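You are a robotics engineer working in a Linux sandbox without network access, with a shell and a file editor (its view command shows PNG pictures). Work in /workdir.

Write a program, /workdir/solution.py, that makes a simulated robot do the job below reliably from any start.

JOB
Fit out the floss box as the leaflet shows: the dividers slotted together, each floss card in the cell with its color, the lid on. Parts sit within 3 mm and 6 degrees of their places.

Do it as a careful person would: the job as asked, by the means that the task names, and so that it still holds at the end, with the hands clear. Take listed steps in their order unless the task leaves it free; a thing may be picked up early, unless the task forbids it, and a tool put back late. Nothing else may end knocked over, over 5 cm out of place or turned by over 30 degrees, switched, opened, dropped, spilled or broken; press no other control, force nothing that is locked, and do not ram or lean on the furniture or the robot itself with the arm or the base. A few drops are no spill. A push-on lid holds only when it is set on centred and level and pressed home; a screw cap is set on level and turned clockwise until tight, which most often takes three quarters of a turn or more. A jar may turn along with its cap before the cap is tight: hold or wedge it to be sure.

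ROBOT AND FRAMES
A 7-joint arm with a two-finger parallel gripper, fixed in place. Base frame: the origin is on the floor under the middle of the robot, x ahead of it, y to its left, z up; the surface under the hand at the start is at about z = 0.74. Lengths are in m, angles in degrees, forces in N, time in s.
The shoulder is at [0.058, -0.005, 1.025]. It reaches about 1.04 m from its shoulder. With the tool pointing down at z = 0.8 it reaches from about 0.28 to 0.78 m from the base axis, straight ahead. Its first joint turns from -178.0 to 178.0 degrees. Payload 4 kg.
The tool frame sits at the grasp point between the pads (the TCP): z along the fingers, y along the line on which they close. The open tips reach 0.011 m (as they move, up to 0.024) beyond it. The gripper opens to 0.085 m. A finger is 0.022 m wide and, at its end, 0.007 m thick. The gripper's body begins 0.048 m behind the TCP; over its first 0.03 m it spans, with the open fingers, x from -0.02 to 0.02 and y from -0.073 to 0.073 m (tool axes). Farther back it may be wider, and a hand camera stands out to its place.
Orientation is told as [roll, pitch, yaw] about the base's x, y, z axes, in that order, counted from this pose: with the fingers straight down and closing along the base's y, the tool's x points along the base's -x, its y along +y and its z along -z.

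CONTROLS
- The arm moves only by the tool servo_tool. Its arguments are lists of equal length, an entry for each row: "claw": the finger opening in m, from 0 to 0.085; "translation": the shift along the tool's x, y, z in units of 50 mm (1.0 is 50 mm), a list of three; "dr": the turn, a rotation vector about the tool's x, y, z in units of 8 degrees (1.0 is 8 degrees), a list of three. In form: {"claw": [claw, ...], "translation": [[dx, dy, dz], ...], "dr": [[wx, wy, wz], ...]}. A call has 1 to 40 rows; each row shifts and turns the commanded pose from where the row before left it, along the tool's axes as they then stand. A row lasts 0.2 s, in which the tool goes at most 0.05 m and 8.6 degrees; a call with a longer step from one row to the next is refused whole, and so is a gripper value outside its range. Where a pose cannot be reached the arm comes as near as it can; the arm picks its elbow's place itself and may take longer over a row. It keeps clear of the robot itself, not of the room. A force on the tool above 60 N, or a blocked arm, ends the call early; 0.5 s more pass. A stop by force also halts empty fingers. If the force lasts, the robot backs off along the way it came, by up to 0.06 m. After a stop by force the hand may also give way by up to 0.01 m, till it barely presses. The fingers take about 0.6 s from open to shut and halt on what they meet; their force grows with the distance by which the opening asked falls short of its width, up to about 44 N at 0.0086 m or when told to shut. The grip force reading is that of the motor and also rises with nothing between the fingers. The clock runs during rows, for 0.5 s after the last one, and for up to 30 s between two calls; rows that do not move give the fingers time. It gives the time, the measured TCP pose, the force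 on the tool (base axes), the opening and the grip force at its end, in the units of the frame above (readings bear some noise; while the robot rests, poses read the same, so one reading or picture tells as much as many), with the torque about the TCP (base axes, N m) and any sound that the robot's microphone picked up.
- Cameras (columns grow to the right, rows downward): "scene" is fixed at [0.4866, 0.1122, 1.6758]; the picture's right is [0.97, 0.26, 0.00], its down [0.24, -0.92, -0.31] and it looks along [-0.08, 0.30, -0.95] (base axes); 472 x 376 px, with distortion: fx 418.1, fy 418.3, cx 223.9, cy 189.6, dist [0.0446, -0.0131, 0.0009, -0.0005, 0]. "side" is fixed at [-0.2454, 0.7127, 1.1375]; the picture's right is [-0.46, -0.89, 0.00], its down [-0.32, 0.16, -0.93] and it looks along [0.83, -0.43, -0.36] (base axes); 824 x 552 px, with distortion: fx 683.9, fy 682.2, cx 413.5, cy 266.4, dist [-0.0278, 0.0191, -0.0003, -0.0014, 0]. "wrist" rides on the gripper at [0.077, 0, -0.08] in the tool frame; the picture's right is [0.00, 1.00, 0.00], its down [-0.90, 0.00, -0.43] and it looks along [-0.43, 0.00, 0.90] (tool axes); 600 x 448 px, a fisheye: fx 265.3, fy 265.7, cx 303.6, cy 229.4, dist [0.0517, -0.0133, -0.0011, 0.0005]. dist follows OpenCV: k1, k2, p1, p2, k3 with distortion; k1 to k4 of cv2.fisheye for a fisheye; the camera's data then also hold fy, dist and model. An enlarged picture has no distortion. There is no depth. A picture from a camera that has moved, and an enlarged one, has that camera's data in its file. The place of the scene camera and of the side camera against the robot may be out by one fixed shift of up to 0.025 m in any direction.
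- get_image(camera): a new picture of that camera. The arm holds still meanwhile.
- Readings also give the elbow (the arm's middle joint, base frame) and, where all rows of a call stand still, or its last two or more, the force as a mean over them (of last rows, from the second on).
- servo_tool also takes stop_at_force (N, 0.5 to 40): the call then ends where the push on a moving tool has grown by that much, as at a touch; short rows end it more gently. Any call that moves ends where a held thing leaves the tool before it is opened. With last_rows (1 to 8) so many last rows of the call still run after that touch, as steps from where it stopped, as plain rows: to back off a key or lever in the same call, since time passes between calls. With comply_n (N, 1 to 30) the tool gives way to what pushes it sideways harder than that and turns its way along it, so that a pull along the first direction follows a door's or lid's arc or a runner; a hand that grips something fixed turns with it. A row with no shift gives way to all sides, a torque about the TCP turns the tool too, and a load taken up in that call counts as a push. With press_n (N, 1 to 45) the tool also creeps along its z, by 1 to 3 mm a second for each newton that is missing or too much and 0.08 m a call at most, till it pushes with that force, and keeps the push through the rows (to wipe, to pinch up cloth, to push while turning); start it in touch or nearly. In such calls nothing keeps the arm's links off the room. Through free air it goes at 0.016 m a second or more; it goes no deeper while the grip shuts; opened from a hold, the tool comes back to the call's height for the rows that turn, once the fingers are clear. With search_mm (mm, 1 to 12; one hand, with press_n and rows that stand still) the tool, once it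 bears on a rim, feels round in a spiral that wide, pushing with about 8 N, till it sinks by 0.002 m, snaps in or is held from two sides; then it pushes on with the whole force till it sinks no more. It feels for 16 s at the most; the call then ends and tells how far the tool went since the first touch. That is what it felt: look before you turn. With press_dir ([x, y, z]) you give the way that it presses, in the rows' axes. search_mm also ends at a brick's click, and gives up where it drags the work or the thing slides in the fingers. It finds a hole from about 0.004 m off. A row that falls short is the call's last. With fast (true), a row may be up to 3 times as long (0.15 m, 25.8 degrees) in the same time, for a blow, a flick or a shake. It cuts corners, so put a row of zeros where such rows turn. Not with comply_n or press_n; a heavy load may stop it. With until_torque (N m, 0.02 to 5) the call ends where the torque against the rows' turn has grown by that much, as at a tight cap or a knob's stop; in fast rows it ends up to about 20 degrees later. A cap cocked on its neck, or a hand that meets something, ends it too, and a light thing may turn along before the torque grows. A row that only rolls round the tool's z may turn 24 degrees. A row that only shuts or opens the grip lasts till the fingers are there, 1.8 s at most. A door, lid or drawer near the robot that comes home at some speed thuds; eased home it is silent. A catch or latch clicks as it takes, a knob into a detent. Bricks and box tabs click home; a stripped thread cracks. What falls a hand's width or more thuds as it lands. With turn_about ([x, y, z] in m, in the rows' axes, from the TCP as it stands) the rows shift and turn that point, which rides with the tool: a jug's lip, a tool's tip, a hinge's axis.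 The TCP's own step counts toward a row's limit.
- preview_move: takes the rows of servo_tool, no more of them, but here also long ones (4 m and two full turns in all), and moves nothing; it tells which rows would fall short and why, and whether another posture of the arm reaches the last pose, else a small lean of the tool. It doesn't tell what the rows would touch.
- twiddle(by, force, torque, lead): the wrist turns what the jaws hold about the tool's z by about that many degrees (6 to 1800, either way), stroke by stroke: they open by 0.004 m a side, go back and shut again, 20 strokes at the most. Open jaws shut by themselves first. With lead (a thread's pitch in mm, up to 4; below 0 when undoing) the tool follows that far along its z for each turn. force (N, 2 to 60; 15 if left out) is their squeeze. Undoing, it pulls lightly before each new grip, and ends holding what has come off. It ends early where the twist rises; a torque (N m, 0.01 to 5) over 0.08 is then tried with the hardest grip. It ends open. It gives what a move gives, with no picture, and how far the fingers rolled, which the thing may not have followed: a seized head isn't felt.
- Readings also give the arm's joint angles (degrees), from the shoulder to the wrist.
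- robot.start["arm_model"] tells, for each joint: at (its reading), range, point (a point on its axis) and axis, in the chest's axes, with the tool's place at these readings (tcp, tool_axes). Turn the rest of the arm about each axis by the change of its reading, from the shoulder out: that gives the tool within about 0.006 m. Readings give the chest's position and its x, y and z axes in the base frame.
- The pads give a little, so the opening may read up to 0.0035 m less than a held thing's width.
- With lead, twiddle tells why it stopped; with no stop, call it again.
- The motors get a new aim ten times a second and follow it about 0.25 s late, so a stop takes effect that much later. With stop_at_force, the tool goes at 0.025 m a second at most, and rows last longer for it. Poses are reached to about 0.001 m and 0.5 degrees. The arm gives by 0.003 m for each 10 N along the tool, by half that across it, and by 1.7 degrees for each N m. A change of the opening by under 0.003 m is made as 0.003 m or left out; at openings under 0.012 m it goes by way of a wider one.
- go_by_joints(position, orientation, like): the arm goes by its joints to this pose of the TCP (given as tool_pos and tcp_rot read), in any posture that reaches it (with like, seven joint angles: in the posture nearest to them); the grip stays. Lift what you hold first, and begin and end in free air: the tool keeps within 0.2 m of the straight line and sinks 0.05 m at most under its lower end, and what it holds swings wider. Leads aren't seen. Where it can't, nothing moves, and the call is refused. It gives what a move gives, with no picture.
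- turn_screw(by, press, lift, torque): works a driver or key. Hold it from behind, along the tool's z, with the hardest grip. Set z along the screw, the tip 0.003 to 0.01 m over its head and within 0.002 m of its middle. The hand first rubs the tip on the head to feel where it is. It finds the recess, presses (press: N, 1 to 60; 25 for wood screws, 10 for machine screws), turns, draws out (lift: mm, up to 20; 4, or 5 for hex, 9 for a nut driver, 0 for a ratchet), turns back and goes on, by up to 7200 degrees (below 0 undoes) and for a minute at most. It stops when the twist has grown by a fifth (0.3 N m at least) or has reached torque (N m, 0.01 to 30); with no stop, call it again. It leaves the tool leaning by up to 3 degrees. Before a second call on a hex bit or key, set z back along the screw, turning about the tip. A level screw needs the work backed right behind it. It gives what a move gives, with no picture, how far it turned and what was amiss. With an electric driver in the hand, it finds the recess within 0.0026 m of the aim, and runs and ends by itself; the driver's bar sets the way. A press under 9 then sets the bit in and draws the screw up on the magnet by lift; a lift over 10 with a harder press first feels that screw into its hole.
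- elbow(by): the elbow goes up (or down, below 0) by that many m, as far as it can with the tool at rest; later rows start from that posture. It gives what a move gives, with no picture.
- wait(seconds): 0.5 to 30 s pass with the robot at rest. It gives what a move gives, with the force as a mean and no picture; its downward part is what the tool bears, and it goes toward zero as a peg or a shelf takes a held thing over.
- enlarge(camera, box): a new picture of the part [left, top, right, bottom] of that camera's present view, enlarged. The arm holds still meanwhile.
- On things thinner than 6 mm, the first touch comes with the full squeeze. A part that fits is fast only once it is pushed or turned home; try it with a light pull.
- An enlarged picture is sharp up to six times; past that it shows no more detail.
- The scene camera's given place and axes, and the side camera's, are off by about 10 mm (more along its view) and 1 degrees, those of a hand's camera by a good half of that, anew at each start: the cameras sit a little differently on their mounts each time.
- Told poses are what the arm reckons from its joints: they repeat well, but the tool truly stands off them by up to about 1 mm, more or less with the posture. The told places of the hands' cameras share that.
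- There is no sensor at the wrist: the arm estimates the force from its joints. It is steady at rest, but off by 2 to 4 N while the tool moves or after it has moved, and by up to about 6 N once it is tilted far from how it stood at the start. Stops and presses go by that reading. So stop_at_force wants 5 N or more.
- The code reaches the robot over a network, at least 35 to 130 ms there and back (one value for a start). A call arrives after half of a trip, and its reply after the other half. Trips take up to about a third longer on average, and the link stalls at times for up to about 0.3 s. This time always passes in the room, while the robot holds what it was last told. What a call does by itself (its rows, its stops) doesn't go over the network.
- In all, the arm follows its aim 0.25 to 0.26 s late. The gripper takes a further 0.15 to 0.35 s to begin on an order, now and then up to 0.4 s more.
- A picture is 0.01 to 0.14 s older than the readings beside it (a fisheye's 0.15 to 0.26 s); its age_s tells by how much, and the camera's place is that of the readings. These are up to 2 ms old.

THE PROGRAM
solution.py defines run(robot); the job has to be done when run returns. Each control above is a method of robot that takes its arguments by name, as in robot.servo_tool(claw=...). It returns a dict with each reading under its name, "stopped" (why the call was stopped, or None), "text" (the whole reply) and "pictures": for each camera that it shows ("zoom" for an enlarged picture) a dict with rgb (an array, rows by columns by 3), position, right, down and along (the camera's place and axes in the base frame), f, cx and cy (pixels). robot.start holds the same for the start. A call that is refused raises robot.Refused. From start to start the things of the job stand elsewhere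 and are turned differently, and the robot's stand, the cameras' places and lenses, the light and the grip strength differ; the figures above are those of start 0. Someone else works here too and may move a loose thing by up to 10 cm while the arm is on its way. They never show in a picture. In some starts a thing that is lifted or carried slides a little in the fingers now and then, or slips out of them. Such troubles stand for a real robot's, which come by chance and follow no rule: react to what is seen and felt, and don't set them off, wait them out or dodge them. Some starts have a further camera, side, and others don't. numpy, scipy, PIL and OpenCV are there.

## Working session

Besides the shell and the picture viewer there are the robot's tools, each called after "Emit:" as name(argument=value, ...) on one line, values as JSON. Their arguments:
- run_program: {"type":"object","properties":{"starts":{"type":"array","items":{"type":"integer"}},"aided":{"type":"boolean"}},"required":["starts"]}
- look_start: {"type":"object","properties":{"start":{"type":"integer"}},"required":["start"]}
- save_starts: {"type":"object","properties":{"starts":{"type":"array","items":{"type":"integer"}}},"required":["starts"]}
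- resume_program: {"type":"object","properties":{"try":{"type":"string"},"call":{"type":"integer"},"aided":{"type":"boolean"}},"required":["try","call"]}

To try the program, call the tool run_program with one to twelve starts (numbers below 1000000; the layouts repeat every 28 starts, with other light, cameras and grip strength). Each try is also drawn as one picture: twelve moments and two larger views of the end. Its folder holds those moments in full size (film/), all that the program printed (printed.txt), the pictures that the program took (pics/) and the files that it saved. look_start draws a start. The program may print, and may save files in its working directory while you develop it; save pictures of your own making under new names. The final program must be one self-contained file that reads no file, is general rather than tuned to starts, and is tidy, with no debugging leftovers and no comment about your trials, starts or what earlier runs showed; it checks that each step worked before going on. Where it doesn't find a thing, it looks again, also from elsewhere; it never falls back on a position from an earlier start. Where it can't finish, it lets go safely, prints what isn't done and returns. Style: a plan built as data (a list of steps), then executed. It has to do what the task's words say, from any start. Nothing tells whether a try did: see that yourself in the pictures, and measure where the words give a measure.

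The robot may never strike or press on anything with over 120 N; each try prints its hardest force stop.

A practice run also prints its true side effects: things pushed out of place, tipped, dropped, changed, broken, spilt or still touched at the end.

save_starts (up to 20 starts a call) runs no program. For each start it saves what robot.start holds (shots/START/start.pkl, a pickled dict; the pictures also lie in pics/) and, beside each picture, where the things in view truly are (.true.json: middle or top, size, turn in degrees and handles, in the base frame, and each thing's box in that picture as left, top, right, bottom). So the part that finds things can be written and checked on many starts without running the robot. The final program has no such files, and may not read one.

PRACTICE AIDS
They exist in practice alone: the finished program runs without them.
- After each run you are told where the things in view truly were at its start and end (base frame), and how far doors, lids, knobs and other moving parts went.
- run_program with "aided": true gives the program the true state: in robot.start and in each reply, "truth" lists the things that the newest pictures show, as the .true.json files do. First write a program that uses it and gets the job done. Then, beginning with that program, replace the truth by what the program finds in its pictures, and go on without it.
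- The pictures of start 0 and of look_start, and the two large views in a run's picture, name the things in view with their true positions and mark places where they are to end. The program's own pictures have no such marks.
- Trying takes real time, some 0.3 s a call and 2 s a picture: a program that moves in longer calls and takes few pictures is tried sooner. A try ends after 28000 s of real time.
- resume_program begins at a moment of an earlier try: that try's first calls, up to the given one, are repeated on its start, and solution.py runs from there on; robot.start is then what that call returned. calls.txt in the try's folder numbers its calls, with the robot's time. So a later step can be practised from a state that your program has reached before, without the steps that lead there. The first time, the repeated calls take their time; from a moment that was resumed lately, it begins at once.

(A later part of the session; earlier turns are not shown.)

```bash
cd /workdir && cat src/c_fit.py src/d_bench.py
```

```text
# ---------------------------------------------------------------- fitting shapes to pictures

def match(shape, frames, view, slack, points, ways):
    """For each of many poses: how well the points lie on the picture's edges, within slack mm."""
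    maps = view.edges(shape.faint, int(np.clip(round(slack / view.grain(frames[0, :3, 3])), 1, 14)))
    scores = []
    for chunk in np.array_split(frames, 1 + len(frames) * len(points) // 300000):
        uv, ahead = np.split(view.pixels(carry(chunk, np.vstack([points, points + ways]))), 2, axis=1)
        way = np.arctan2(ahead[..., 0] - uv[..., 0], uv[..., 1] - ahead[..., 1]) * (WAYS / np.pi)
        inside = view.shows(uv)
        u, v = np.moveaxis(np.where(inside[..., None], uv + 0.5, 0).astype(int), -1, 0)
        scores.append(np.where(inside, maps[np.round(way).astype(int) % WAYS, v, u], 50).sum(1) / 255)
    return np.concatenate(scores)


def nudged(shape, frame, by):
    """The pose shifted along and turned about the shape's own axes, at its middle."""
    return frame @ pose(shape.middle + by[..., :3], by[..., 3:]) @ pose(-shape.middle)


def edge_offsets(view, faint, points, ways, reach):
    """Where the strongest edge lies across each point, to a fraction of a pixel."""
    uv = view.pixels(points)
    along = view.pixels(points + 0.1 * ways) - uv
    along /= norm(along, axis=1, keepdims=True) + 1e-9
    across = along[:, ::-1] * (-1, 1)
    ticks = np.arange(-reach - 1, reach + 1.01, 0.5)
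    line = uv[:, None] + across[:, None] * ticks[:, None]
    profile = sum(sample(view.tones(faint), line + k * along[:, None]) for k in (-2, -1, 0, 1, 2)) / 5
    slope = norm(profile[:, 2:] - profile[:, :-2], axis=2)
    best = slope[:, 1:-1].argmax(1) + 1
    a, b, c = (slope[np.arange(len(best)), best + k] for k in (-1, 0, 1))
    offset = ticks[best + 1] + 0.25 * (a - c) / np.minimum(a - 2 * b + c, -1e-9)
    weight = ((b >= a) & (b >= c) & (b > 0.015)) * b / (b + 0.03)
    return uv + across * offset[:, None], across, weight


def edges_found(shape, frame, view, reach, others=()):
    """The shape's visible points and the edges found near them; very fine pixels count for less."""
    keep = shape.seen(frame, view, others)
    keep[0] |= not keep.any()
    points, ways = shape.points[keep], shape.ways[keep] @ frame[:3, :3].T
    scale = max(1.0, 0.28 / view.grain(frame[:3, 3]))
    uv, across, weight = edge_offsets(view, shape.faint, carry(frame, points), ways, reach * scale)
    return points, uv, across / scale, weight


def fit(shape, frame, views, spread, others=(), rounds=4, tries=500):
    """The pose near frame that suits the pictures best, and the share of its edges that are found (0 to 1).

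    spread tells how far it may be off: along and about the shape's own axes.
    """
    spread, by = np.asarray(spread, float), np.zeros(6)
    sway = max(spread[:3].max(), np.radians(spread[3:].max()) * norm(shape.high - shape.low) / 3)
    rng = np.random.default_rng(0)
    crowd = by[None]
    for k in range(rounds):
        scale = 0.5 ** k
        keeps = [np.flatnonzero(shape.seen(nudged(shape, frame, by), view, others)) for view in views]
        keeps = [keep[::1 + len(keep) // 130] for keep in keeps]
        crowd = np.vstack([crowd, crowd[rng.integers(len(crowd), size=tries)] +
                           rng.uniform(-1, 1, (tries, 6)) * spread * scale])
        frames = nudged(shape, frame, crowd)
        score = sum(match(shape, frames, view, sway * scale / 4, shape.points[keep], shape.ways[keep])
                    for view, keep in zip(views, keeps)) / max(1, sum(map(len, keeps)))
        crowd = crowd[np.argsort(0.01 * ((crowd / np.maximum(spread, 1e-9)) ** 2).sum(1) - score)[:12]]
        by = crowd[0]
    for reach in (3, 2, 1.5):
        found = [(view, *edges_found(shape, nudged(shape, frame, by), view, reach, others)) for view in views]
        weight = np.concatenate([f[4] for f in found])
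        for _ in range(2):
            frames = nudged(shape, frame, by + np.vstack([np.zeros(6), 0.01 * np.eye(6)]))
            misses = np.hstack([((view.pixels(carry(frames, points)) - uv) * across).sum(2)
                                for view, points, uv, across, _ in found])
            slopes = (misses[1:] - misses[0]) / 0.01
            pull = slopes * weight / (1 + (misses[0] / (0.4 * reach)) ** 2)
            prior = 10 / np.maximum(spread, 1e-4) ** 2
            by = by - np.linalg.solve(pull @ slopes.T + np.diag(prior), pull @ misses[0] + prior * by)
    return nudged(shape, frame, by), float((np.minimum(1, 1.5 * weight) * (abs(misses[0]) < 1.3)).mean())


def hues(rgb):
    """Colours as unit vectors of hue, shortened where they are grey."""
    rgb = np.asarray(rgb, np.float32)
    chroma = rgb @ np.float32([[1, 0], [-.5, .866], [-.5, -.866]]) / (rgb.max(-1, keepdims=True) + 20)
    return chroma / np.maximum(norm(chroma, axis=-1, keepdims=True), 0.2)


def blob(views, middle, half, grain, colour, width):
    """The place on the level plane through middle where all views show most of a hue, and how much."""
    plans = [view.plan(middle, half, grain) for view in views]
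    score = np.min([cv2.GaussianBlur(np.float32(hues(image) @ hues(colour) > 0.88), (0, 0), width / grain)
                    for image, _ in plans], 0)
    best = np.unravel_index(score.argmax(), score.shape)
    return score[best], level(*plans[0][1][best])


def box_guesses(view, middle, half):
    """Level poses at which the picture shows the pattern of the cells' colours, best first."""
    image, places = view.plan(middle, half, 2.0)
    colour = cv2.GaussianBlur(hues(image), (0, 0), 1.0)
    wanted = hues(list(COLOURS.values()))
    likeness = [np.exp(-((colour - w) ** 2).sum(2) / 0.2) for w in wanted]
    guesses = []
    for yaw in range(0, 360, 5):
        score = 0
        for like, (x, y) in zip(likeness, CELLS.values()):
            for dx, dy, _ in carry(level(0, 0, 0, yaw), np.array([(x, y + d, 0) for d in (-10, 0, 10)])):
                score = score + np.roll(like, (-round(dy / 2), -round(dx / 2)), (0, 1))
        best = np.unravel_index(score.argmax(), score.shape)
        guesses.append((score[best] / 30, level(*places[best], yaw)))
    return sorted(guesses, key=lambda guess: -guess[0])


def solve_mount(mount, views, boxes):
    """The camera's mount and the box's pose that explain views from several sides; also the worst misfit."""
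    found = [edges_found(BOX_FLOOR, box, view, 1.5) for view, box in zip(views, boxes)]

    def misses(x):
        slips = x[10:].reshape(-1, 3)
        out = [x[:3] / 10, x[3:6], 12 * slips.ravel()]
        for view, slip, (points, uv, across, weight) in zip(views, slips, found):
            view.frame = view.tool @ mount @ pose(x[:3], x[3:6])
            out.append(((view.pixels(carry(level(*x[6:10]), points) + slip) - uv) * across).sum(1) * weight)
        return np.concatenate(out)

    start = np.r_[np.zeros(6), boxes[0][:3, 3], yaw_of(boxes[0]), np.zeros(3 * len(views))]
    x = least_squares(misses, least_squares(misses, start).x, loss="soft_l1").x
    return mount @ pose(x[:3], x[3:6]), level(*x[6:10]), abs(x[10:]).max()


def tray_guesses(view, middle, half):
    """Rectangles of cool felt on the warm table, best first: (contrast, pose, half sizes)."""
    image, places = view.plan(middle, half, 2.0)
    red, _, blue = np.moveaxis(image.astype(np.float32), -1, 0)
    warmth = np.minimum((red - blue) / (red + blue + 20), 0.25)
    warmth[hues(image) @ hues(MAT_COLOUR) > 0.8] = 0.25
    centre, sides, guesses = (len(image) - 1) / 2, (66, 71), []
    for yaw in np.arange(0, 180, 1.5):
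        turned = cv2.warpAffine(warmth, cv2.getRotationMatrix2D((centre, centre), yaw, 1), warmth.shape)
        rims = []
        for axis, side in zip((1, 0), sides):
            strip = cv2.blur(turned, (2, 110) if axis else (110, 2))
            step = np.minimum(np.roll(strip, -2, axis) - np.roll(strip, 2, axis), 0.12)
            rims += [(axis, side, step), (axis, -side, np.minimum(-step, 0.12))]
        score = sum(np.roll(cv2.dilate(step, np.ones((1, 9) if axis else (9, 1))), -side, axis)
                    for axis, side, step in rims)
        for _ in range(2):
            cell = np.unravel_index(score.argmax(), score.shape)
            ends = [cell[axis] + side - 6 + np.roll(step, 6 - side - cell[axis], axis).take(cell[1 - axis], 1 - axis)[:13].argmax()
                    for axis, side, step in rims]
            (x1, x0), (y1, y0) = 2.0 * (np.reshape(ends, (2, 2)) - centre)
            guesses.append((score[cell] / 4, level(*middle, yaw) @ level((x0 + x1) / 2, (y0 + y1) / 2, 0),
                            ((x1 - x0) / 2, (y1 - y0) / 2)))
            cv2.circle(score, cell[::-1], 100, 0, -1)
    return apart(guesses, 200)


def apart(guesses, distance):
    """Guesses (score, pose, ...) by falling score, without those that lie near a better one."""
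    kept = []
    for guess in sorted(guesses, key=lambda guess: -guess[0]):
        if all(norm(guess[1][:3, 3] - other[1][:3, 3]) > distance for other in kept):
            kept.append(guess)
    return kept


def grid(frame, halves, step, turns):
    """Poses over a block of places round frame, each with all the given turns."""
    ticks = [np.arange(-(h // step), h // step + 1) * step for h in halves]
    places = pose(np.stack(np.meshgrid(*ticks), -1).reshape(-1, 3))
    return (frame @ places[:, None] @ np.asarray(turns)[None]).reshape(-1, 4, 4)


def hunt(shape, frames, views, spread, count, distance, others=()):
    """Fit the shape at the most promising of many poses: (share of edges found, pose), best first."""
    score = sum(match(shape, frames, view, 2.5, *shape.rough) for view in views)
    best = np.argsort(-score)[:400 * count]
    seeds = apart(zip(score[best], frames[best]), distance)[:count]
    return apart([fit(shape, seed, views, spread, others)[::-1] for _, seed in seeds], distance)


def colour_at(points, views):
    return np.median(np.vstack([sample(view.rgb, view.pixels(points))[0] for view in views]), 0)


def shade(rgb):
    """A colour as hue with strength, and brightness: nearby values look alike."""
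    rgb = np.asarray(rgb, float)
    return np.r_[rgb @ [[1, 0], [-.5, .866], [-.5, -.866]] / rgb.max(), 0.35 * np.log(rgb.max())]


def floss_colour(frame, views):
    colours = []
    for view in views:
        side = np.sign((inv(frame) @ view.frame)[1, 3])
        points = np.array([(x, 3.3 * side, z) for x in range(-8, 9, 4) for z in range(14, 27, 4)])
        colours.append((abs((inv(frame) @ view.frame)[1, 3]), colour_at(carry(frame, points), [view]).tolist()))
    return np.array(max(colours)[1])


# ---------------------------------------------------------------- what stands on the table

class Thing:
    def __init__(self, name, shape, frame):
        self.name, self.shape, self.pose = name, shape, frame
        self.home, self.seat = frame, None

    @property
    def middle(self):
        return carry(self.pose, self.shape.middle[None])[0]


def points_of(things, near, radius):
    """Points on the things' surfaces, within a level distance of a place."""
    clouds = [carry(thing.pose, thing.shape.skin) for thing in things
              if norm((thing.middle - near)[:2]) < radius + norm(thing.shape.high - thing.shape.middle)]
    points = np.vstack(clouds + [np.zeros((0, 3))])
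    return points[norm(points[:, :2] - near[:2], axis=1) < radius]


def slab(name, frame, halves):
    return Thing(name, Shape([block(*halves, (-2, 0))]), frame)


class Bench:
    """The robot at the table: where things are, and how it gets about and looks at them."""

    def __init__(self, robot):
        self.arm = Arm(robot)
        self.eye = Eye(self.arm)
        self.box = self.lid = self.mat = self.held = self.hold = None
        self.parts, self.rails, self.trays = [], [], []

    def things(self, *without):
        return [thing for thing in self.parts + self.rails + [self.box, self.lid]
                if thing and thing is not self.held and thing not in without]

    def cloud(self, near, radius, *without):
        return points_of(self.things(*without) + self.trays + [self.mat] * bool(self.mat), near, radius)

    def screens(self, thing):
        """What may stand between the camera and a thing."""
        near = [other for other in self.things(thing, self.lid) if norm(other.middle - thing.middle) < 100]
        if self.held and self.held not in (thing, self.lid):
            self.held.pose = self.arm.tool @ self.hold
            near.append(self.held)
        return [(other.shape, other.pose) for other in near] + [(PADS, self.arm.tool)] * (thing is self.held)

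    def in_box(self, thing):
        return (abs(carry(inv(self.box.pose), thing.middle[None])[0]) < (50, 61, 60)).all()

    def set_box(self, frame):
        for thing in self.things(self.box):
            if thing not in self.rails and self.in_box(thing):
                thing.pose = frame @ inv(self.box.pose) @ thing.pose
        self.box.pose = frame

    # ---- moving

    def move(self, *goals, **options):
        """A move that has to arrive, with what is held still in the hand."""
        stop = self.arm.move(*goals, **options)
        self.check_hold(stop)
        if stop:
            raise Trouble(f"the arm stopped: {stop}")

    def check_hold(self, stop=None):
        if self.held:
            thing, self.held.pose = self.held, self.arm.tool @ self.hold
            if self.arm.width < 0.7:
                self.held = None
                raise Trouble(f"the {thing.name} slipped out")

    def shortfall(self, frame, cloud, gap):
        """How much higher the hand and its load must be to pass over everything with a gap."""
        load = [(hand_shape(self.arm.width), frame)] + ([(self.held.shape, frame @ self.hold)] if self.held else [])
        corners = np.vstack([carry(place, shape.corners) for shape, place in load])
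        cloud = cloud[cloud[:, 2] > corners[:, 2].min() - gap]
        if not len(cloud):
            return 0.0
        near = cdist(corners[:, :2], cloud[:, :2]) < 24
        return max(0.0, (cloud[:, 2] + gap - corners[:, 2:])[near].max(initial=0))

    def travel(self, goal, gap=8.0, claw=None):
        """Straight up as far as needed, across, and straight down."""
        ends = [self.arm.aim, goal]
        cloud = self.cloud((ends[0] + goal)[:3, 3] / 2, norm((ends[0] - goal)[:2, 3]) / 2 + 160)[::3]
        ends = [raised(end, self.shortfall(end, cloud, gap)) for end in ends]
        way = self.arm.between(*ends, 15)
        tops = [frame[2, 3] + lack for frame in way for lack in [self.shortfall(frame, cloud, gap)] if lack > 0.5]
        ends = [raised(end, max([0] + [top - end[2, 3] for top in tops])) for end in ends]
        lift = [ends[0]] * 2 if ends[0][2, 3] > self.arm.aim[2, 3] + 0.5 else []
        if lift and claw is not None:
            self.move(*lift, step=20, rest=0)
            lift = []
        self.move(*lift, *[ends[1]] * (2 if ends[1][2, 3] > goal[2, 3] + 0.5 else 0), goal, claw=claw)

    # ---- looking

    def look(self, at, radius, distance, stands):
        """Pictures of a place from each of the stands; wide ones if no radius is given."""
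        views = []
        for stand in stands:
            self.travel(self.eye.stand(at, distance, **stand), gap=15, claw=None if self.held else 85)
            views.append(self.eye.zoom(at, radius) if radius else self.eye.wide())
        return views

    def refit(self, thing, views, spread, least, **options):
        """Fit a thing near where it is thought to be; tells whether it is there."""
        frame, quality = fit(thing.shape, thing.pose, views, spread, self.screens(thing), **options)
        if quality >= least and thing is self.box:
            self.set_box(level(*frame[:3, 3], yaw_of(frame)))
        elif quality >= least:
            thing.pose = frame
        return quality >= least

    def box_spots(self):
        """Places to look for the box: where the first pictures show its mat, then all round."""
        views = [View(picture) for picture in self.arm.robot.start["pictures"].values()]
        spots = apart([blob([view], np.array([400, 0, TABLE]), 800, 5, MAT_COLOUR, 100) for view in views], 150)
        return ([frame[:3, 3] for _, frame in spots] +
                [level(0, 0, 0, bearing)[:3, :3] @ (580, 0, TABLE) for bearing in (0, 30, 60, -30, -60, 90, -90)])

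    def find_empty_box(self):
        for spot in ([self.box.pose[:3, 3]] if self.box else []) + self.box_spots():
            view, = self.look(spot, None, 380, [dict(ahead=16)])
            score, frame = box_guesses(view, np.r_[spot[:2], TABLE + 8], 220)[0]
            if score > 0.55:
                self.box = Thing("box", BOX, frame)
                return
        raise Trouble("the box is not to be seen")

    def measure_box(self):
        """Look at the box from four sides, which also tells how the camera sits on the hand."""
        for _ in range(4):
            self.find_empty_box()
            views = self.look(self.box.middle, 85, 190, [dict(lean=0, turn=turn) for turn in (0, -75, 75)] + [{}])
            rough = [fit(BOX, self.box.pose, [view], (9, 9, 20, 0, 0, 6), rounds=5, tries=1200)[0] for view in views]
            fine = [fit(BOX_FLOOR, frame, [view], (2, 2, 3, 2, 2, 1)) for frame, view in zip(rough, views)]
            mount, frame, misfit = solve_mount(self.eye.mount, views, [frame for frame, _ in fine])
            if misfit < 1.2 and min(quality for _, quality in fine) > 0.5:
                self.eye.mount, self.box.pose = mount, frame
                return
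        raise Trouble("the views of the box do not agree")

    def find_trays(self, stand):
        felt = self.box.pose[:3, 3] + (0, 0, FELT_OVER_FLOOR)
        view, = self.look(felt, None, 400, [dict(ahead=16, **stand)])
        self.trays = [slab("tray", frame, halves) for _, frame, halves in tray_guesses(view, felt, 480)[:2]]
        image, places = view.plan(self.box.pose[:3, 3] - (0, 0, MAT_UNDER_FLOOR), 280, 2.0)
        green = cv2.morphologyEx(np.uint8(hues(image) @ hues(MAT_COLOUR) > 0.85), cv2.MORPH_OPEN, np.ones((7, 7)))
        if green.any():
            middle, size, yaw = cv2.minAreaRect(np.float32(places[green > 0][:, :2]))
            self.mat = slab("mat", level(*middle, places[0, 0, 2], yaw), np.divide(size, 2))

    def find_parts(self, swing):
        """Find the strips, the cards and the lid on the trays; tells whether all are there."""
        found = []
        for tray in self.trays:
            views = self.look(tray.middle + (0, 0, 15), 175, 330, [dict(swing=s, lean=15) for s in (-swing, swing)])
            frames = grid(tray.pose, (*(tray.shape.high[:2] - 16), 0), 2.5, [np.eye(4), level(0, 0, 0, 90)])
            dividers = apart(hunt(DIVIDER, frames, views, (3, 3, 1, 0, 0, 3), 8, 12), 30)[:4]
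            found.append((sum(quality for quality, _ in dividers), dividers, tray, views, frames))
        (*_, card_tray, card_views, card_frames), (_, dividers, _, views, frames) = sorted(found, key=lambda f: f[0])
        free = cdist(frames[:, :2, 3], [frame[:2, 3] for _, frame in dividers]).min(1) > 30
        combs = apart(hunt(COMB, frames[free], views, (3, 3, 1, 0, 0, 3), 6, 12), 30)[:2]
        cards = apart(hunt(CARD, card_frames, card_views, (3, 3, 1, 0, 0, 3), 18, 12), 30)
        felt = colour_at(card_frames[::200, :3, 3], card_views)
        costs = [[norm(shade(floss_colour(frame, card_views) / felt * 125) - shade(colour)) - quality
                  for quality, frame in cards] for colour in FLOSS.values()]
        cards = [cards[k] for k in linear_sum_assignment(costs)[1]]
        kit = ([("comb strip", COMB, *guess) for guess in combs] + [("tab divider", DIVIDER, *guess) for guess in dividers] +
               [(f"{colour} card", CARD, *guess) for colour, guess in zip(FLOSS, cards)])
        self.parts = [Thing(name, shape, frame) for name, shape, quality, frame in kit if quality > 0.5]
        self.rails = [Thing("rails", RAILS[part.shape], part.pose) for part in self.parts]
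        knob = blob(views, frames[:, :3, 3].mean(0) + (0, 0, 45), 190, 2, KNOB_COLOUR, 6)[1]
        self.lid = Thing("lid", LID, raised(knob, -45))
        return len(self.parts) == 16

    def survey(self):
        self.measure_box()
        for stand, swing in (({}, 26), (dict(lean=10, swing=12), 18), (dict(lean=35, swing=-12), 32)):
            self.find_trays(stand)
            if self.find_parts(swing):
                return self.find_lid()
        raise Trouble("not all parts are to be seen")

    def find_lid(self):
        """Find the lid by its knob: near where it was, else anywhere on the table."""
        for k, spot in enumerate([self.lid.middle] * 2 + [thing.middle for thing in [self.box] + self.trays]):
            spot, lean = np.r_[spot[:2], self.box.pose[2, 3] + 30], 20 + 4 * k
            views = self.look(spot, 170 if k else 100, 300 if k else 220, [dict(swing=s, lean=lean) for s in (-20, 20)])
            knobs = [blob(views, spot + (0, 0, z), 170 if k else 60, 2, KNOB_COLOUR, 6) for z in range(5, 75, 5)]
            score, knob = max(knobs, key=lambda guess: guess[0])
            if k and score > 0.4:
                views = self.look(knob[:3, 3] - (0, 0, 20), 100, 220, [dict(swing=s, lean=lean) for s in (-20, 20)])
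            frames = grid(raised(knob, -44), (4, 4, 6), 2, [level(0, 0, 0, yaw) for yaw in range(0, 180, 3)])
            quality, frame = hunt(LID, frames, views, (3, 3, 4, 3, 3, 3), 1, 10)[0]
            if score > 0.4 and quality > 0.42:
                self.lid.pose = frame
                return
        raise Trouble("the lid is not to be seen")

    def check_box(self, view):
        """Correct the box's pose from a picture; where it has been moved, find it again. Tells if it was there."""
        if self.refit(self.box, [view], (4, 4, 0, 0, 0, 3), 0.55):
            return True
        for lean in (20, 0, 35):
            views = self.look(self.box.middle, 190, 330, [dict(swing=s, lean=lean, ahead=22) for s in (-12, 12)])
            frames = grid(self.box.pose, (120, 120, 0), 4, [level(0, 0, 0, yaw) for yaw in range(-45, 46, 5)])
            quality, frame = hunt(BOX, frames, views, (4, 4, 0, 0, 0, 4), 3, 10)[0]
            if quality > 0.45:
                self.set_box(frame)
                return False
        raise Trouble("the box is not to be seen")
```

```bash
cd /workdir && cat src/e_job.py src/f_plan.py dev/tail.py dev/mk.sh dev/sum.sh dev/lib.py
```

```text
# ---------------------------------------------------------------- the work

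LEANS = (0, 6, -6, 12, -12, 20, -20)
STEEPEST = 50


def misfit(thing, seat):
    """How far a thing's middle is from its place, and by how much it is turned."""
    middle = pose(thing.shape.middle)
    misses = [inv(seat @ middle) @ thing.pose @ twin @ middle for twin in thing.shape.twins]
    return norm(misses[0][:3, 3]), min(norm(turn_of(miss)) for miss in misses)


class Grasp:
    """The hand enters at one pose, open by claw, and shuts at another; the thing then has the pose hold in it."""

    def __init__(self, cost, tool, hold, width, claws, entry=None, use="insert"):
        self.cost, self.tool, self.hold, self.width, self.claws, self.use = cost, tool, hold, width, claws, use
        self.entry = tool if entry is None else entry
        self.claw = claws[0]


def face_grasps(shape, frame):
    """Grips by the faces at the upper edge. A part that lies too flat is first raised at that edge by a finger."""
    for twin, (rank, (x, z, depth)), lean, less in itertools.product(shape.twins, enumerate(shape.holds), LEANS, (0, 2, 3.5)):
        part = frame @ twin
        side = np.sign(part[2, 1]) or 1
        excess = np.degrees(np.arctan2(abs(part[2, 1]), part[2, 2])) - STEEPEST
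        depth = (min(depth, 7) if excess > 0 else depth) - less - 8 * abs(np.sin(np.radians(lean)))
        grip = pose((x, 0, z), (0, lean, 0)) @ DOWN @ pose((0, 0, depth - tip_of(shape.thick)))
        cost = 8 * rank + abs(lean) + 3 * less
        if excess <= 0:
            yield Grasp(cost, part @ grip, inv(grip), shape.thick, (16, 11, shape.thick + 4.5))
        elif excess < 55:
            upright = part @ pose(turn=(-side * excess, 0, 0))
            shift = (part - upright)[:3] @ (0, 0, z, 1) + side * 5 * upright[:3, 1]
            yield Grasp(cost + 30, upright @ grip, inv(grip), shape.thick, (20,), pose(shift) @ upright @ grip)


class Job(Bench):
    def choose(self, thing, grasps, tried=0):
        """The cheapest grasp that the arm reaches and that has room; later tries vary the choice."""
        others, own = self.cloud(thing.middle, 130, thing), carry(thing.pose, thing.shape.skin)
        luck = np.random.default_rng(tried).random
        for grasp in sorted(grasps, key=lambda g: g.cost + self.arm.twist(g.tool) / 30 + 15 * tried * luck()):
            poses = (grasp.entry, grasp.tool, raised(grasp.tool, 55))
            if 180 - tilt_of(grasp.tool) > STEEPEST + 6 or self.arm.twist(grasp.tool) > 150:
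                continue
            for grasp.claw in grasp.claws if all(map(self.arm.reaches, poses)) else ():
                hand = hand_shape(grasp.claw)
                if (min(hand.room(grasp.entry, own), hand.room(grasp.entry, others), hand.room(grasp.tool, others),
                        hand_shape(grasp.width).room(grasp.tool, others)) > 0.5):
                    return grasp
        return None

    def take(self, thing, grasp):
        self.travel(grasp.entry @ pose((0, 0, -22)), gap=5, claw=grasp.claw)
        self.move(grasp.entry, step=5, stop_at_force=8, rest=1)
        if grasp.entry is not grasp.tool:
            self.move(grasp.tool, step=3, rest=1)
        width = self.arm.grip(0)
        if not grasp.width - 4 < width < grasp.width + 4 or width < 0.7:
            raise Trouble(f"the fingers missed the {thing.name}")
        self.held, self.hold = thing, grasp.hold
        self.check_hold()

    def let_go(self, by=4.0):
        """Open a little and draw the fingers straight back."""
        if self.held:
            self.held.pose = self.arm.tool @ self.hold
        self.held = None
        self.arm.grip(min(85, self.arm.width + by))
        self.arm.move(self.arm.aim @ pose((0, 0, -16)), step=4, rest=0)

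    def handy(self, shape, place, hold, lift):
        """Of the poses that look the same, the one that suits the wrist best."""
        return min((place @ twin for twin in shape.twins[:2]), key=lambda frame:
                   self.arm.twist(frame @ inv(hold)) + 360 * (not self.arm.reaches(raised(frame @ inv(hold), lift))))

    def glance(self, thing, radius):
        """A picture from straight above an upright thing, as the fingers would come to it."""
        grasp = self.choose(thing, face_grasps(thing.shape, level(*thing.pose[:3, 3], yaw_of(thing.pose))))
        if grasp is None:
            return self.look(thing.middle, radius, 170, [{}])[0]
        self.travel(raised(grasp.tool, 34), claw=max(self.arm.claw, 16))
        return self.eye.zoom(thing.middle, radius)

    def locate(self, part):
        """Bring a part's pose up to date."""
        if part.pose[2, 2] > 0.95:
            inside = self.in_box(part)
            view = self.glance(part, 80 if inside else 30 + part.shape.high[0] / 2)
            if (not inside or self.check_box(view)) and self.refit(part, [view], (3, 3, 0.3, 8, 0.3, 3), 0.55):
                return
        raise Trouble(f"the {part.name} is not to be seen")

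    def measure_hold(self):
        """See how the held part sits in the fingers; it may have slid."""
        part = self.held
        view = self.eye.zoom(part.middle, 12 + part.shape.high[0])
        for spread in ((1.2, 0.6, 5, 0.5, 2, 0.5), (8, 0.6, 10, 0.5, 25, 0.5)):
            if self.refit(part, [view], spread, 0.6, rounds=5):
                self.hold = inv(self.arm.tool) @ part.pose
                return
        raise Trouble(f"the {part.name} sits askew in the fingers")

    def lower(self, seat, press):
        """Lower the held thing onto its seat, the last bit slowly; tells whether it got there."""
        tool = seat @ inv(self.hold)
        stop = self.arm.move(raised(tool, 3), step=4, stop_at_force=7, rest=1)
        self.check_hold()
        if not stop:
            self.arm.move(raised(tool, -press), step=1, stop_at_force=7, rest=1)
            self.check_hold()
        return self.arm.tool[2, 3] < tool[2, 3] + 2

    def bring(self, thing, measure):
        """Hold the thing just over its seat, lined up by what the camera sees there; gives the seat's pose."""
        for _ in range(4):
            lift = self.cloud(self.box.middle, 70)[:, 2].max() + 6 - (self.box.pose @ thing.seat)[2, 3]
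            seat = self.handy(thing.shape, self.box.pose @ thing.seat, self.hold, lift)
            self.travel(raised(seat, lift) @ inv(self.hold), gap=5)
            before = self.box.pose
            if self.check_box(self.eye.zoom(self.box.middle, 85)):
                measure()
                seat = self.box.pose @ inv(before) @ seat
                self.move(raised(seat, lift) @ inv(self.hold), step=10, rest=1)
                return seat
        raise Trouble("the box does not stay in its place")

    def insert(self, part):
        shift, turn = misfit(part, self.box.pose @ part.seat)
        for k in range(4):
            if k == 0 and shift < 5 and turn < 15:
                seat = min((self.box.pose @ part.seat @ twin for twin in part.shape.twins),
                           key=lambda frame: norm(turn_of(inv(frame) @ part.pose)))
            else:
                seat = self.bring(part, self.measure_hold)
            if self.lower(seat, -0.3 if part.shape is CARD else 0.5):
                self.let_go()
                part.pose = seat
                return
        raise Trouble(f"the {part.name} does not go in")

    def sits(self, thing):
        shift, turn = misfit(thing, self.box.pose @ thing.seat)
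        return shift < 2.0 and turn < 4

    def persist(self, action, tries):
        """Repeat an action till it tells that all is well."""
        trouble = "it does not stay in its place"
        for tried in range(tries):
            try:
                if action(tried):
                    return
            except Trouble as setback:
                trouble = setback
                self.free_hand()
        raise Trouble(trouble)

    def free_hand(self):
        self.let_go()

    def settle(self, part):
        def attempt(tried):
            self.locate(part)
            if self.sits(part):
                return True
            grasp = self.choose(part, face_grasps(part.shape, part.pose), tried)
            if grasp is None:
                raise Trouble(f"there is no room to take the {part.name}")
            self.take(part, grasp)
            self.insert(part)
            return False

        self.persist(attempt, 4)

    def fit_in(self, name, seat):
        """Put the nearest free part of that name in its seat."""
        part = min((part for part in self.parts if part.name == name and part.seat is None),
                   key=lambda part: norm(part.middle - self.box.middle))
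        part.seat = seat
        self.settle(part)

    def strays(self):
        """Look the box's contents over; gives the parts that are not in their seats."""
        strays = []
        for side in (1, -1):
            place = carry(self.box.pose, np.array([(0, side * 20, 30)]))[0]
            turn = wrap(yaw_of(self.box.pose) + 90 - self.arm.easy_yaw(place), period=180)
            view, = self.look(place, 75, 170, [dict(lean=0, turn=turn, ahead=20)])
            if not self.check_box(view):
                return self.strays()
            for part in self.parts:
                if part.seat is not None and part.seat[1, 3] * side >= 0:
                    if not (self.refit(part, [view], (2, 3, 0.3, 9, 0.3, 2), 0.55) and self.sits(part)):
                        strays.append(part)
        return strays

    def look_over(self):
        def attempt(tried):
            strays = self.strays()
            for part in dict.fromkeys(strays):
                self.settle(part)
            return not strays

        self.persist(attempt, 5)

    def knob_grasps(self):
        """Grips on the knob, the better the less they turn the wrist both here and over the box."""
        for yaw, lean in itertools.product(range(0, 360, 15), (0, 6, 12, 18, -6, -12, -18)):
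            grip = level(0, 0, 40, yaw) @ pose(turn=(0, lean, 0)) @ DOWN @ pose((0, 0, -tip_of(19)))
            seat = self.handy(LID, self.box.pose @ LID_SEAT, inv(grip), 40)
            yield Grasp(abs(lean) + self.arm.twist(seat @ grip) / 40, self.lid.pose @ grip, inv(grip), 19, (36,))

    def measure_lid(self):
        view = self.eye.zoom(self.lid.middle, 90)
        for spread in ((1.5, 1.5, 3, 1.5, 1.5, 2), (4, 4, 6, 10, 10, 20)):
            if self.refit(self.lid, [view], spread, 0.45, rounds=5):
                self.hold = inv(self.arm.tool) @ self.lid.pose
                return
        raise Trouble("the lid sits askew in the fingers")

    def put_lid_on(self):
        self.lid.seat = LID_SEAT
        self.find_lid()
        self.take(self.lid, self.choose(self.lid, self.knob_grasps()))
        for _ in range(3):
            seat = self.bring(self.lid, self.measure_lid)
            if self.lower(seat, 4):
                break
        self.let_go(14)
        self.find_lid()
        self.sits(self.lid)
        self.strays()

    def stand_clear(self):
        self.travel(raised(self.arm.aim, 60))


# ---------------------------------------------------------------- the plan

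PLAN = ([("find the box and the parts", Job.survey)] +
        [(f"comb strip {k + 1}", Job.fit_in, "comb strip", level(0, y, 0)) for k, y in enumerate((10, -10))] +
        [(f"tab divider {k + 1}", Job.fit_in, "tab divider", level(x, 0, 0, 90))
         for k, x in enumerate((-25.5, -8.5, 8.5, 25.5))] +
        [(f"{colour} card", Job.fit_in, f"{colour} card", level(x, y, 0, 90)) for colour, (x, y) in CELLS.items()] +
        [("check of the contents", Job.look_over), ("lid", Job.put_lid_on)])


def run(robot):
    job = Job(robot)
    for k, (title, action, *arguments) in enumerate(PLAN):
        try:
            action(job, *arguments)
        except (Trouble, robot.Refused) as trouble:
            print(f"Stopped at '{title}': {trouble}. Not done:", ", ".join(step[0] for step in PLAN[k:]))
            break
    else:
        print("The floss box is fitted out and closed.")
    job.stand_clear()


# ================= dev hooks
import pickle, time, traceback
np.set_printoptions(precision=1, suppress=True, linewidth=200)
class Dev: log=None; job=None; n=0; truth=[]; calls=0; t0=time.process_time()
def say(*a): print(*a, file=Dev.log, flush=True)
def P(T): return f"{T[:3,3]} y{yaw_of(T):.1f} t{tilt_of(T):.1f}"
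def state():
    j=Dev.job; f=lambda t:(t.name,t.pose,t.seat)
    return dict(mount=j.eye.mount,box=j.box and j.box.pose,lid=j.lid and j.lid.pose,parts=[f(t) for t in j.parts],rails=[t.pose for t in j.rails],
                ground=[(t.name,t.pose,t.shape.high[:2]) for t in j.trays+[j.mat] if t],held=j.parts.index(j.held) if j.held in j.parts else ('lid' if j.held else None),hold=j.hold)
def hook(cls,name,after=None,before=None):
    old=getattr(cls,name)
    def new(self,*a,**k):
        if before: before(self,*a,**k)
        r=old(self,*a,**k)
        if after: after(self,r,*a,**k)
        return r
    setattr(cls,name,new)
class Spy:
    def __init__(s,r): s._r=r; s.start=r.start; s.Refused=r.Refused; Dev.truth=r.start.get('truth',[])
    def __getattr__(s,n):
        def f(**k):
            r=getattr(s._r,n)(**k); Dev.calls+=1
            if r.get('pictures') and 'truth' in r: Dev.truth=r['truth']
            return r
        return f
def on_view(e,v,*a):
    Dev.n+=1; v.n=Dev.n
    ok,buf=cv2.imencode('.png',v.rgb)
    pickle.dump(dict(png=buf,lens=v.lens,tool=v.tool,width=v.width,state=state(),truth=Dev.truth),open(f'v{Dev.n}.pkl','wb'))
    say(f'  view {Dev.n} call {Dev.calls}')
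hook(Eye,'view',on_view)
def on_move(a,r,*g,**k):
    d=a.reading; say(f"    move c{Dev.calls} t{d['time']} {a.tool[:3,3]} {a.split(a.tool)[3:]} e{(a.tool-g[-1])[:3,3] if g else ''} w{a.width:.1f} F{d['wrist_force']}",r or '',d.get('sound') or '')
hook(Arm,'move',on_move)
def truth_of(t):
    nm='floss card' if 'card' in t.name else 'floss box' if t.name=='box' else t.name
    c=[x for x in Dev.truth if x['name']==nm]
    if not c: return ''
    m=t.middle if t.name!='box' else t.pose[:3,3]+(0,0,9.5)
    x=min(c,key=lambda x:norm(np.multiply(x['centre'],1000)-m)); e=m-np.multiply(x['centre'],1000)
    return f"ERR{e} ty{x.get('yaw')} tt{x.get('tilt')}" if norm(e)<30 else 'ERR none near'
_fit=fit
def fit(*a,**k):
    r=_fit(*a,**k); Dev.last=r; return r
def on_refit(j,r,t,views,spread,*a,**k):
    say(f"  refit {t.name} v{[v.n for v in views]} q{Dev.last[1]:.2f} {r} {P(Dev.last[0])} d{(inv(Dev.before)@Dev.last[0])[:3,3]}{turn_of(inv(Dev.before)@Dev.last[0])}",truth_of(t))
hook(Bench,'refit',on_refit,lambda j,t,*a,**k:setattr(Dev,'before',t.pose))
hook(Job,'take',before=lambda j,t,g:say(f' take {t.name} {g.use} cost {g.cost:.0f} claw {g.claw} scoop {g.entry is not g.tool}'))
hook(Job,'sits',lambda j,r,t:say(f' sits {t.name} {r}',np.array(misfit(t,j.box.pose@t.seat))))
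hook(Bench,'find_lid',lambda j,r:say(' lid',P(j.lid.pose),Dev.last[1]))
hook(Bench,'measure_box',lambda j,r:say(' box',P(j.box.pose),truth_of(j.box),'mount',(inv(j.eye.told)@j.eye.mount)[:3,3],turn_of(inv(j.eye.told)@j.eye.mount)))
hook(Bench,'find_parts',lambda j,r,*a:[say(' part',t.name,P(t.pose),truth_of(t)) for t in j.parts])
_init=Trouble.__init__
def _tr(s,*a): _init(s,*a); say('TROUBLE',*a)
Trouble.__init__=_tr
hook(Bench,'__init__',before=lambda j,*a:setattr(Dev,'job',j))
def step(title,f):
    def g(j,*a):
        say('=====',title,'call',Dev.calls,f'cpu {time.process_time()-Dev.t0:.0f}'); pickle.dump(state(),open(f's{Dev.calls}.pkl','wb')); return getattr(j,f.__name__)(*a)
    return g
_run=run
def run(robot):
    Dev.log=open('log.txt','w'); Dev.n=0; Dev.calls=0
    PLAN[:]=[(s[0],step(s[0],s[1]),*s[2:]) for s in PLAN]
    try: _run(Spy(robot))
    except Exception: say(traceback.format_exc()); print(traceback.format_exc()[-600:])
    say('END',f'cpu {time.process_time()-Dev.t0:.0f}')
SH=lambda n: COMB if 'comb' in n else DIVIDER if 'div' in n else CARD
def resumed(robot,start,file):
    """A Job as it stood in an earlier run."""
    Dev.log=open('log.txt','w'); Dev.n=0; Dev.calls=0
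    spy=Spy(robot); now=spy.start; spy.start=pickle.load(open(f'/workdir/shots/{start}/start.pkl','rb'))
    j=Job(spy); j.arm.reading=now; j.arm.aim=j.arm.tool; j.arm.claw=j.arm.width
    st=pickle.load(open('/workdir/runs/'+file,'rb')); st=st.get('state',st); j.eye.mount=st['mount']
    j.box=Thing('box',BOX,st['box']); j.lid=Thing('lid',LID,st['lid'])
    j.parts=[Thing(n,SH(n),T) for n,T,_ in st['parts']]
    for p,(n,T,seat),H in zip(j.parts,st['parts'],st['rails']): p.seat=seat; p.home=H
    j.rails=[Thing('rails',RAILS[p.shape],T) for p,T in zip(j.parts,st['rails'])]
    g=[slab(n,T,h) for n,T,h in st['ground']]; j.trays=[t for t in g if t.name=='tray']; j.mat=([t for t in g if t.name=='mat']+[None])[0]
    return j
#!/bin/bash
cd /workdir; cat src/*.py > solution.py; for t in "$@"; do cat dev/$t.py >> solution.py; done; python -c "import solution"
#!/bin/bash
# brief of a run's log: troubles, low qualities, misfits
for d in /workdir/runs/$1*; do echo "## $(basename $d)"; awk '/^=====/{t=$0; sub(/===== /,"",t); sub(/ cpu.*/,"",t)} /TROUBLE|Traceback|Error|END|^ lid/{print t": "substr($0,1,110)} /refit/&&/False/{print t": "substr($0,1,60)} /^ sits/{ if (($0 ~ /False \[ *[0-9]\./)) print t":"$0} /^    move/&&/\] [a-zA-Z][a-z] ?[a-z]/{s=$0; sub(/.*F\[[^]]*\]/,"",s); print t": "$2 substr(s,1,70)}' $d/log.txt; done
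import glob,pickle,sys,time
src=''.join(open(f).read() for f in sorted(glob.glob('/workdir/src/*.py')))
exec(compile(src,'core','exec'))
np.set_printoptions(precision=2,suppress=True,linewidth=160)
def montage(ims,cols,size,out='/workdir/dev/a.png',names=None):
    o=[]
    for i,im in enumerate(ims):
        if im.ndim==2: im=np.dstack([np.clip(im*(255 if im.max()<=1.5 else 1),0,255).astype(np.uint8)]*3)
        k=size/max(im.shape[:2]); im=cv2.resize(im[:,:,::-1],None,fx=k,fy=k,interpolation=cv2.INTER_AREA if k<1 else cv2.INTER_CUBIC)
        c=np.zeros((size,size,3),np.uint8); c[:im.shape[0],:im.shape[1]]=im[:size,:size]
        if names: cv2.putText(c,str(names[i]),(3,14),0,0.45,(0,255,255),1)
        o.append(c)
    while len(o)%cols: o.append(o[0]*0)
    cv2.imwrite(out,np.vstack([np.hstack(o[i:i+cols]) for i in range(0,len(o),cols)]))
def loadview(e,mount):
    v=View.__new__(View); v.rgb=e['rgb']; v.lens=e['lens']; v.tool=e['tool']; v.width=e['width']; v.frame=v.tool@mount; v.cache={}; return v
def loadrun(s,run='012'):
    return pickle.load(open(f'/workdir/runs/{run}_start{s}/data.pkl','rb'))
S12=[2,3,4,5,6,7,8,10,13,17,22,25]
def overlay(v,items,k=1,im=None):
    im=cv2.resize(v.rgb,None,fx=k,fy=k,interpolation=cv2.INTER_CUBIC) if im is None else im
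    for it in items:
        sh,T=it[:2]; col=it[2] if len(it)>2 else (255,0,255)
        keep=sh.seen(T,v,it[3] if len(it)>3 else [])
        for u in (v.pixels(carry(T,sh.points[keep]))+.5)*k-.5:
            if abs(u).max()<5000: cv2.circle(im,(int(u[0]*16),int(u[1]*16)),12,col,-1,cv2.LINE_AA,4)
    return im
SH=lambda n: COMB if 'comb' in n else DIVIDER if 'div' in n else CARD
def restore(j,st):
    j.box=Thing('box',BOX,st['box']) if st['box'] is not None else None
    j.lid=Thing('lid',LID,st['lid']) if st['lid'] is not None else None
    j.parts=[Thing(n,SH(n),T) for n,T,_ in st['parts']]
    for p,(n,T,seat) in zip(j.parts,st['parts']): p.seat=seat
    j.rails=[Thing('rails',RAILS[p.shape],T) for p,T in zip(j.parts,st['rails'])]
    g=[slab(n,T,h) for n,T,h in st['ground']]; j.trays=[t for t in g if t.name=='tray']; j.mat=([t for t in g if t.name=='mat']+[None])[0]
    j.held=None if st['held'] is None else j.lid if st['held']=='lid' else j.parts[st['held']]; j.hold=st['hold']
    return j
class FakeRobot:
    def __init__(s,start=0): s.start=pickle.load(open(f'/workdir/shots/{start}/start.pkl','rb'))
def V(run,n):
    d=glob.glob(f'/workdir/runs/{run}*')[0]; e=pickle.load(open(f'{d}/v{n}.pkl','rb')); e['rgb']=cv2.imdecode(e['png'],1)
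    v=loadview(e,e['state']['mount']); v.state=e['state']; v.truth=e['truth']; v.n=n; return v
def J(v):
    j=restore(Job(FakeRobot()),v.state); j.eye.mount=v.state['mount']
    j.arm.__class__=type('A',(Arm,),dict(tool=v.tool,width=v.width)); j.arm.aim=v.tool
    if j.held: j.held.pose=v.tool@j.hold
    return j
def marks(v,sh,T,others=(),k=1,im=None):
    im=cv2.resize(v.rgb,None,fx=k,fy=k,interpolation=cv2.INTER_CUBIC) if im is None else im
    pts,uv,ac,w=edges_found(sh,T,v,1.5,others); p=v.pixels(carry(T,pts)); ok=np.minimum(1,1.5*w)*(abs(((p-uv)*ac).sum(1))<1.3)
    for u,o in zip((p+.5)*k-.5,ok): cv2.circle(im,(int(u[0]*16),int(u[1]*16)),16,(0,255,0) if o>.6 else (255,255,0) if o>0 else (255,0,0),-1,cv2.LINE_AA,4)
    return im
```

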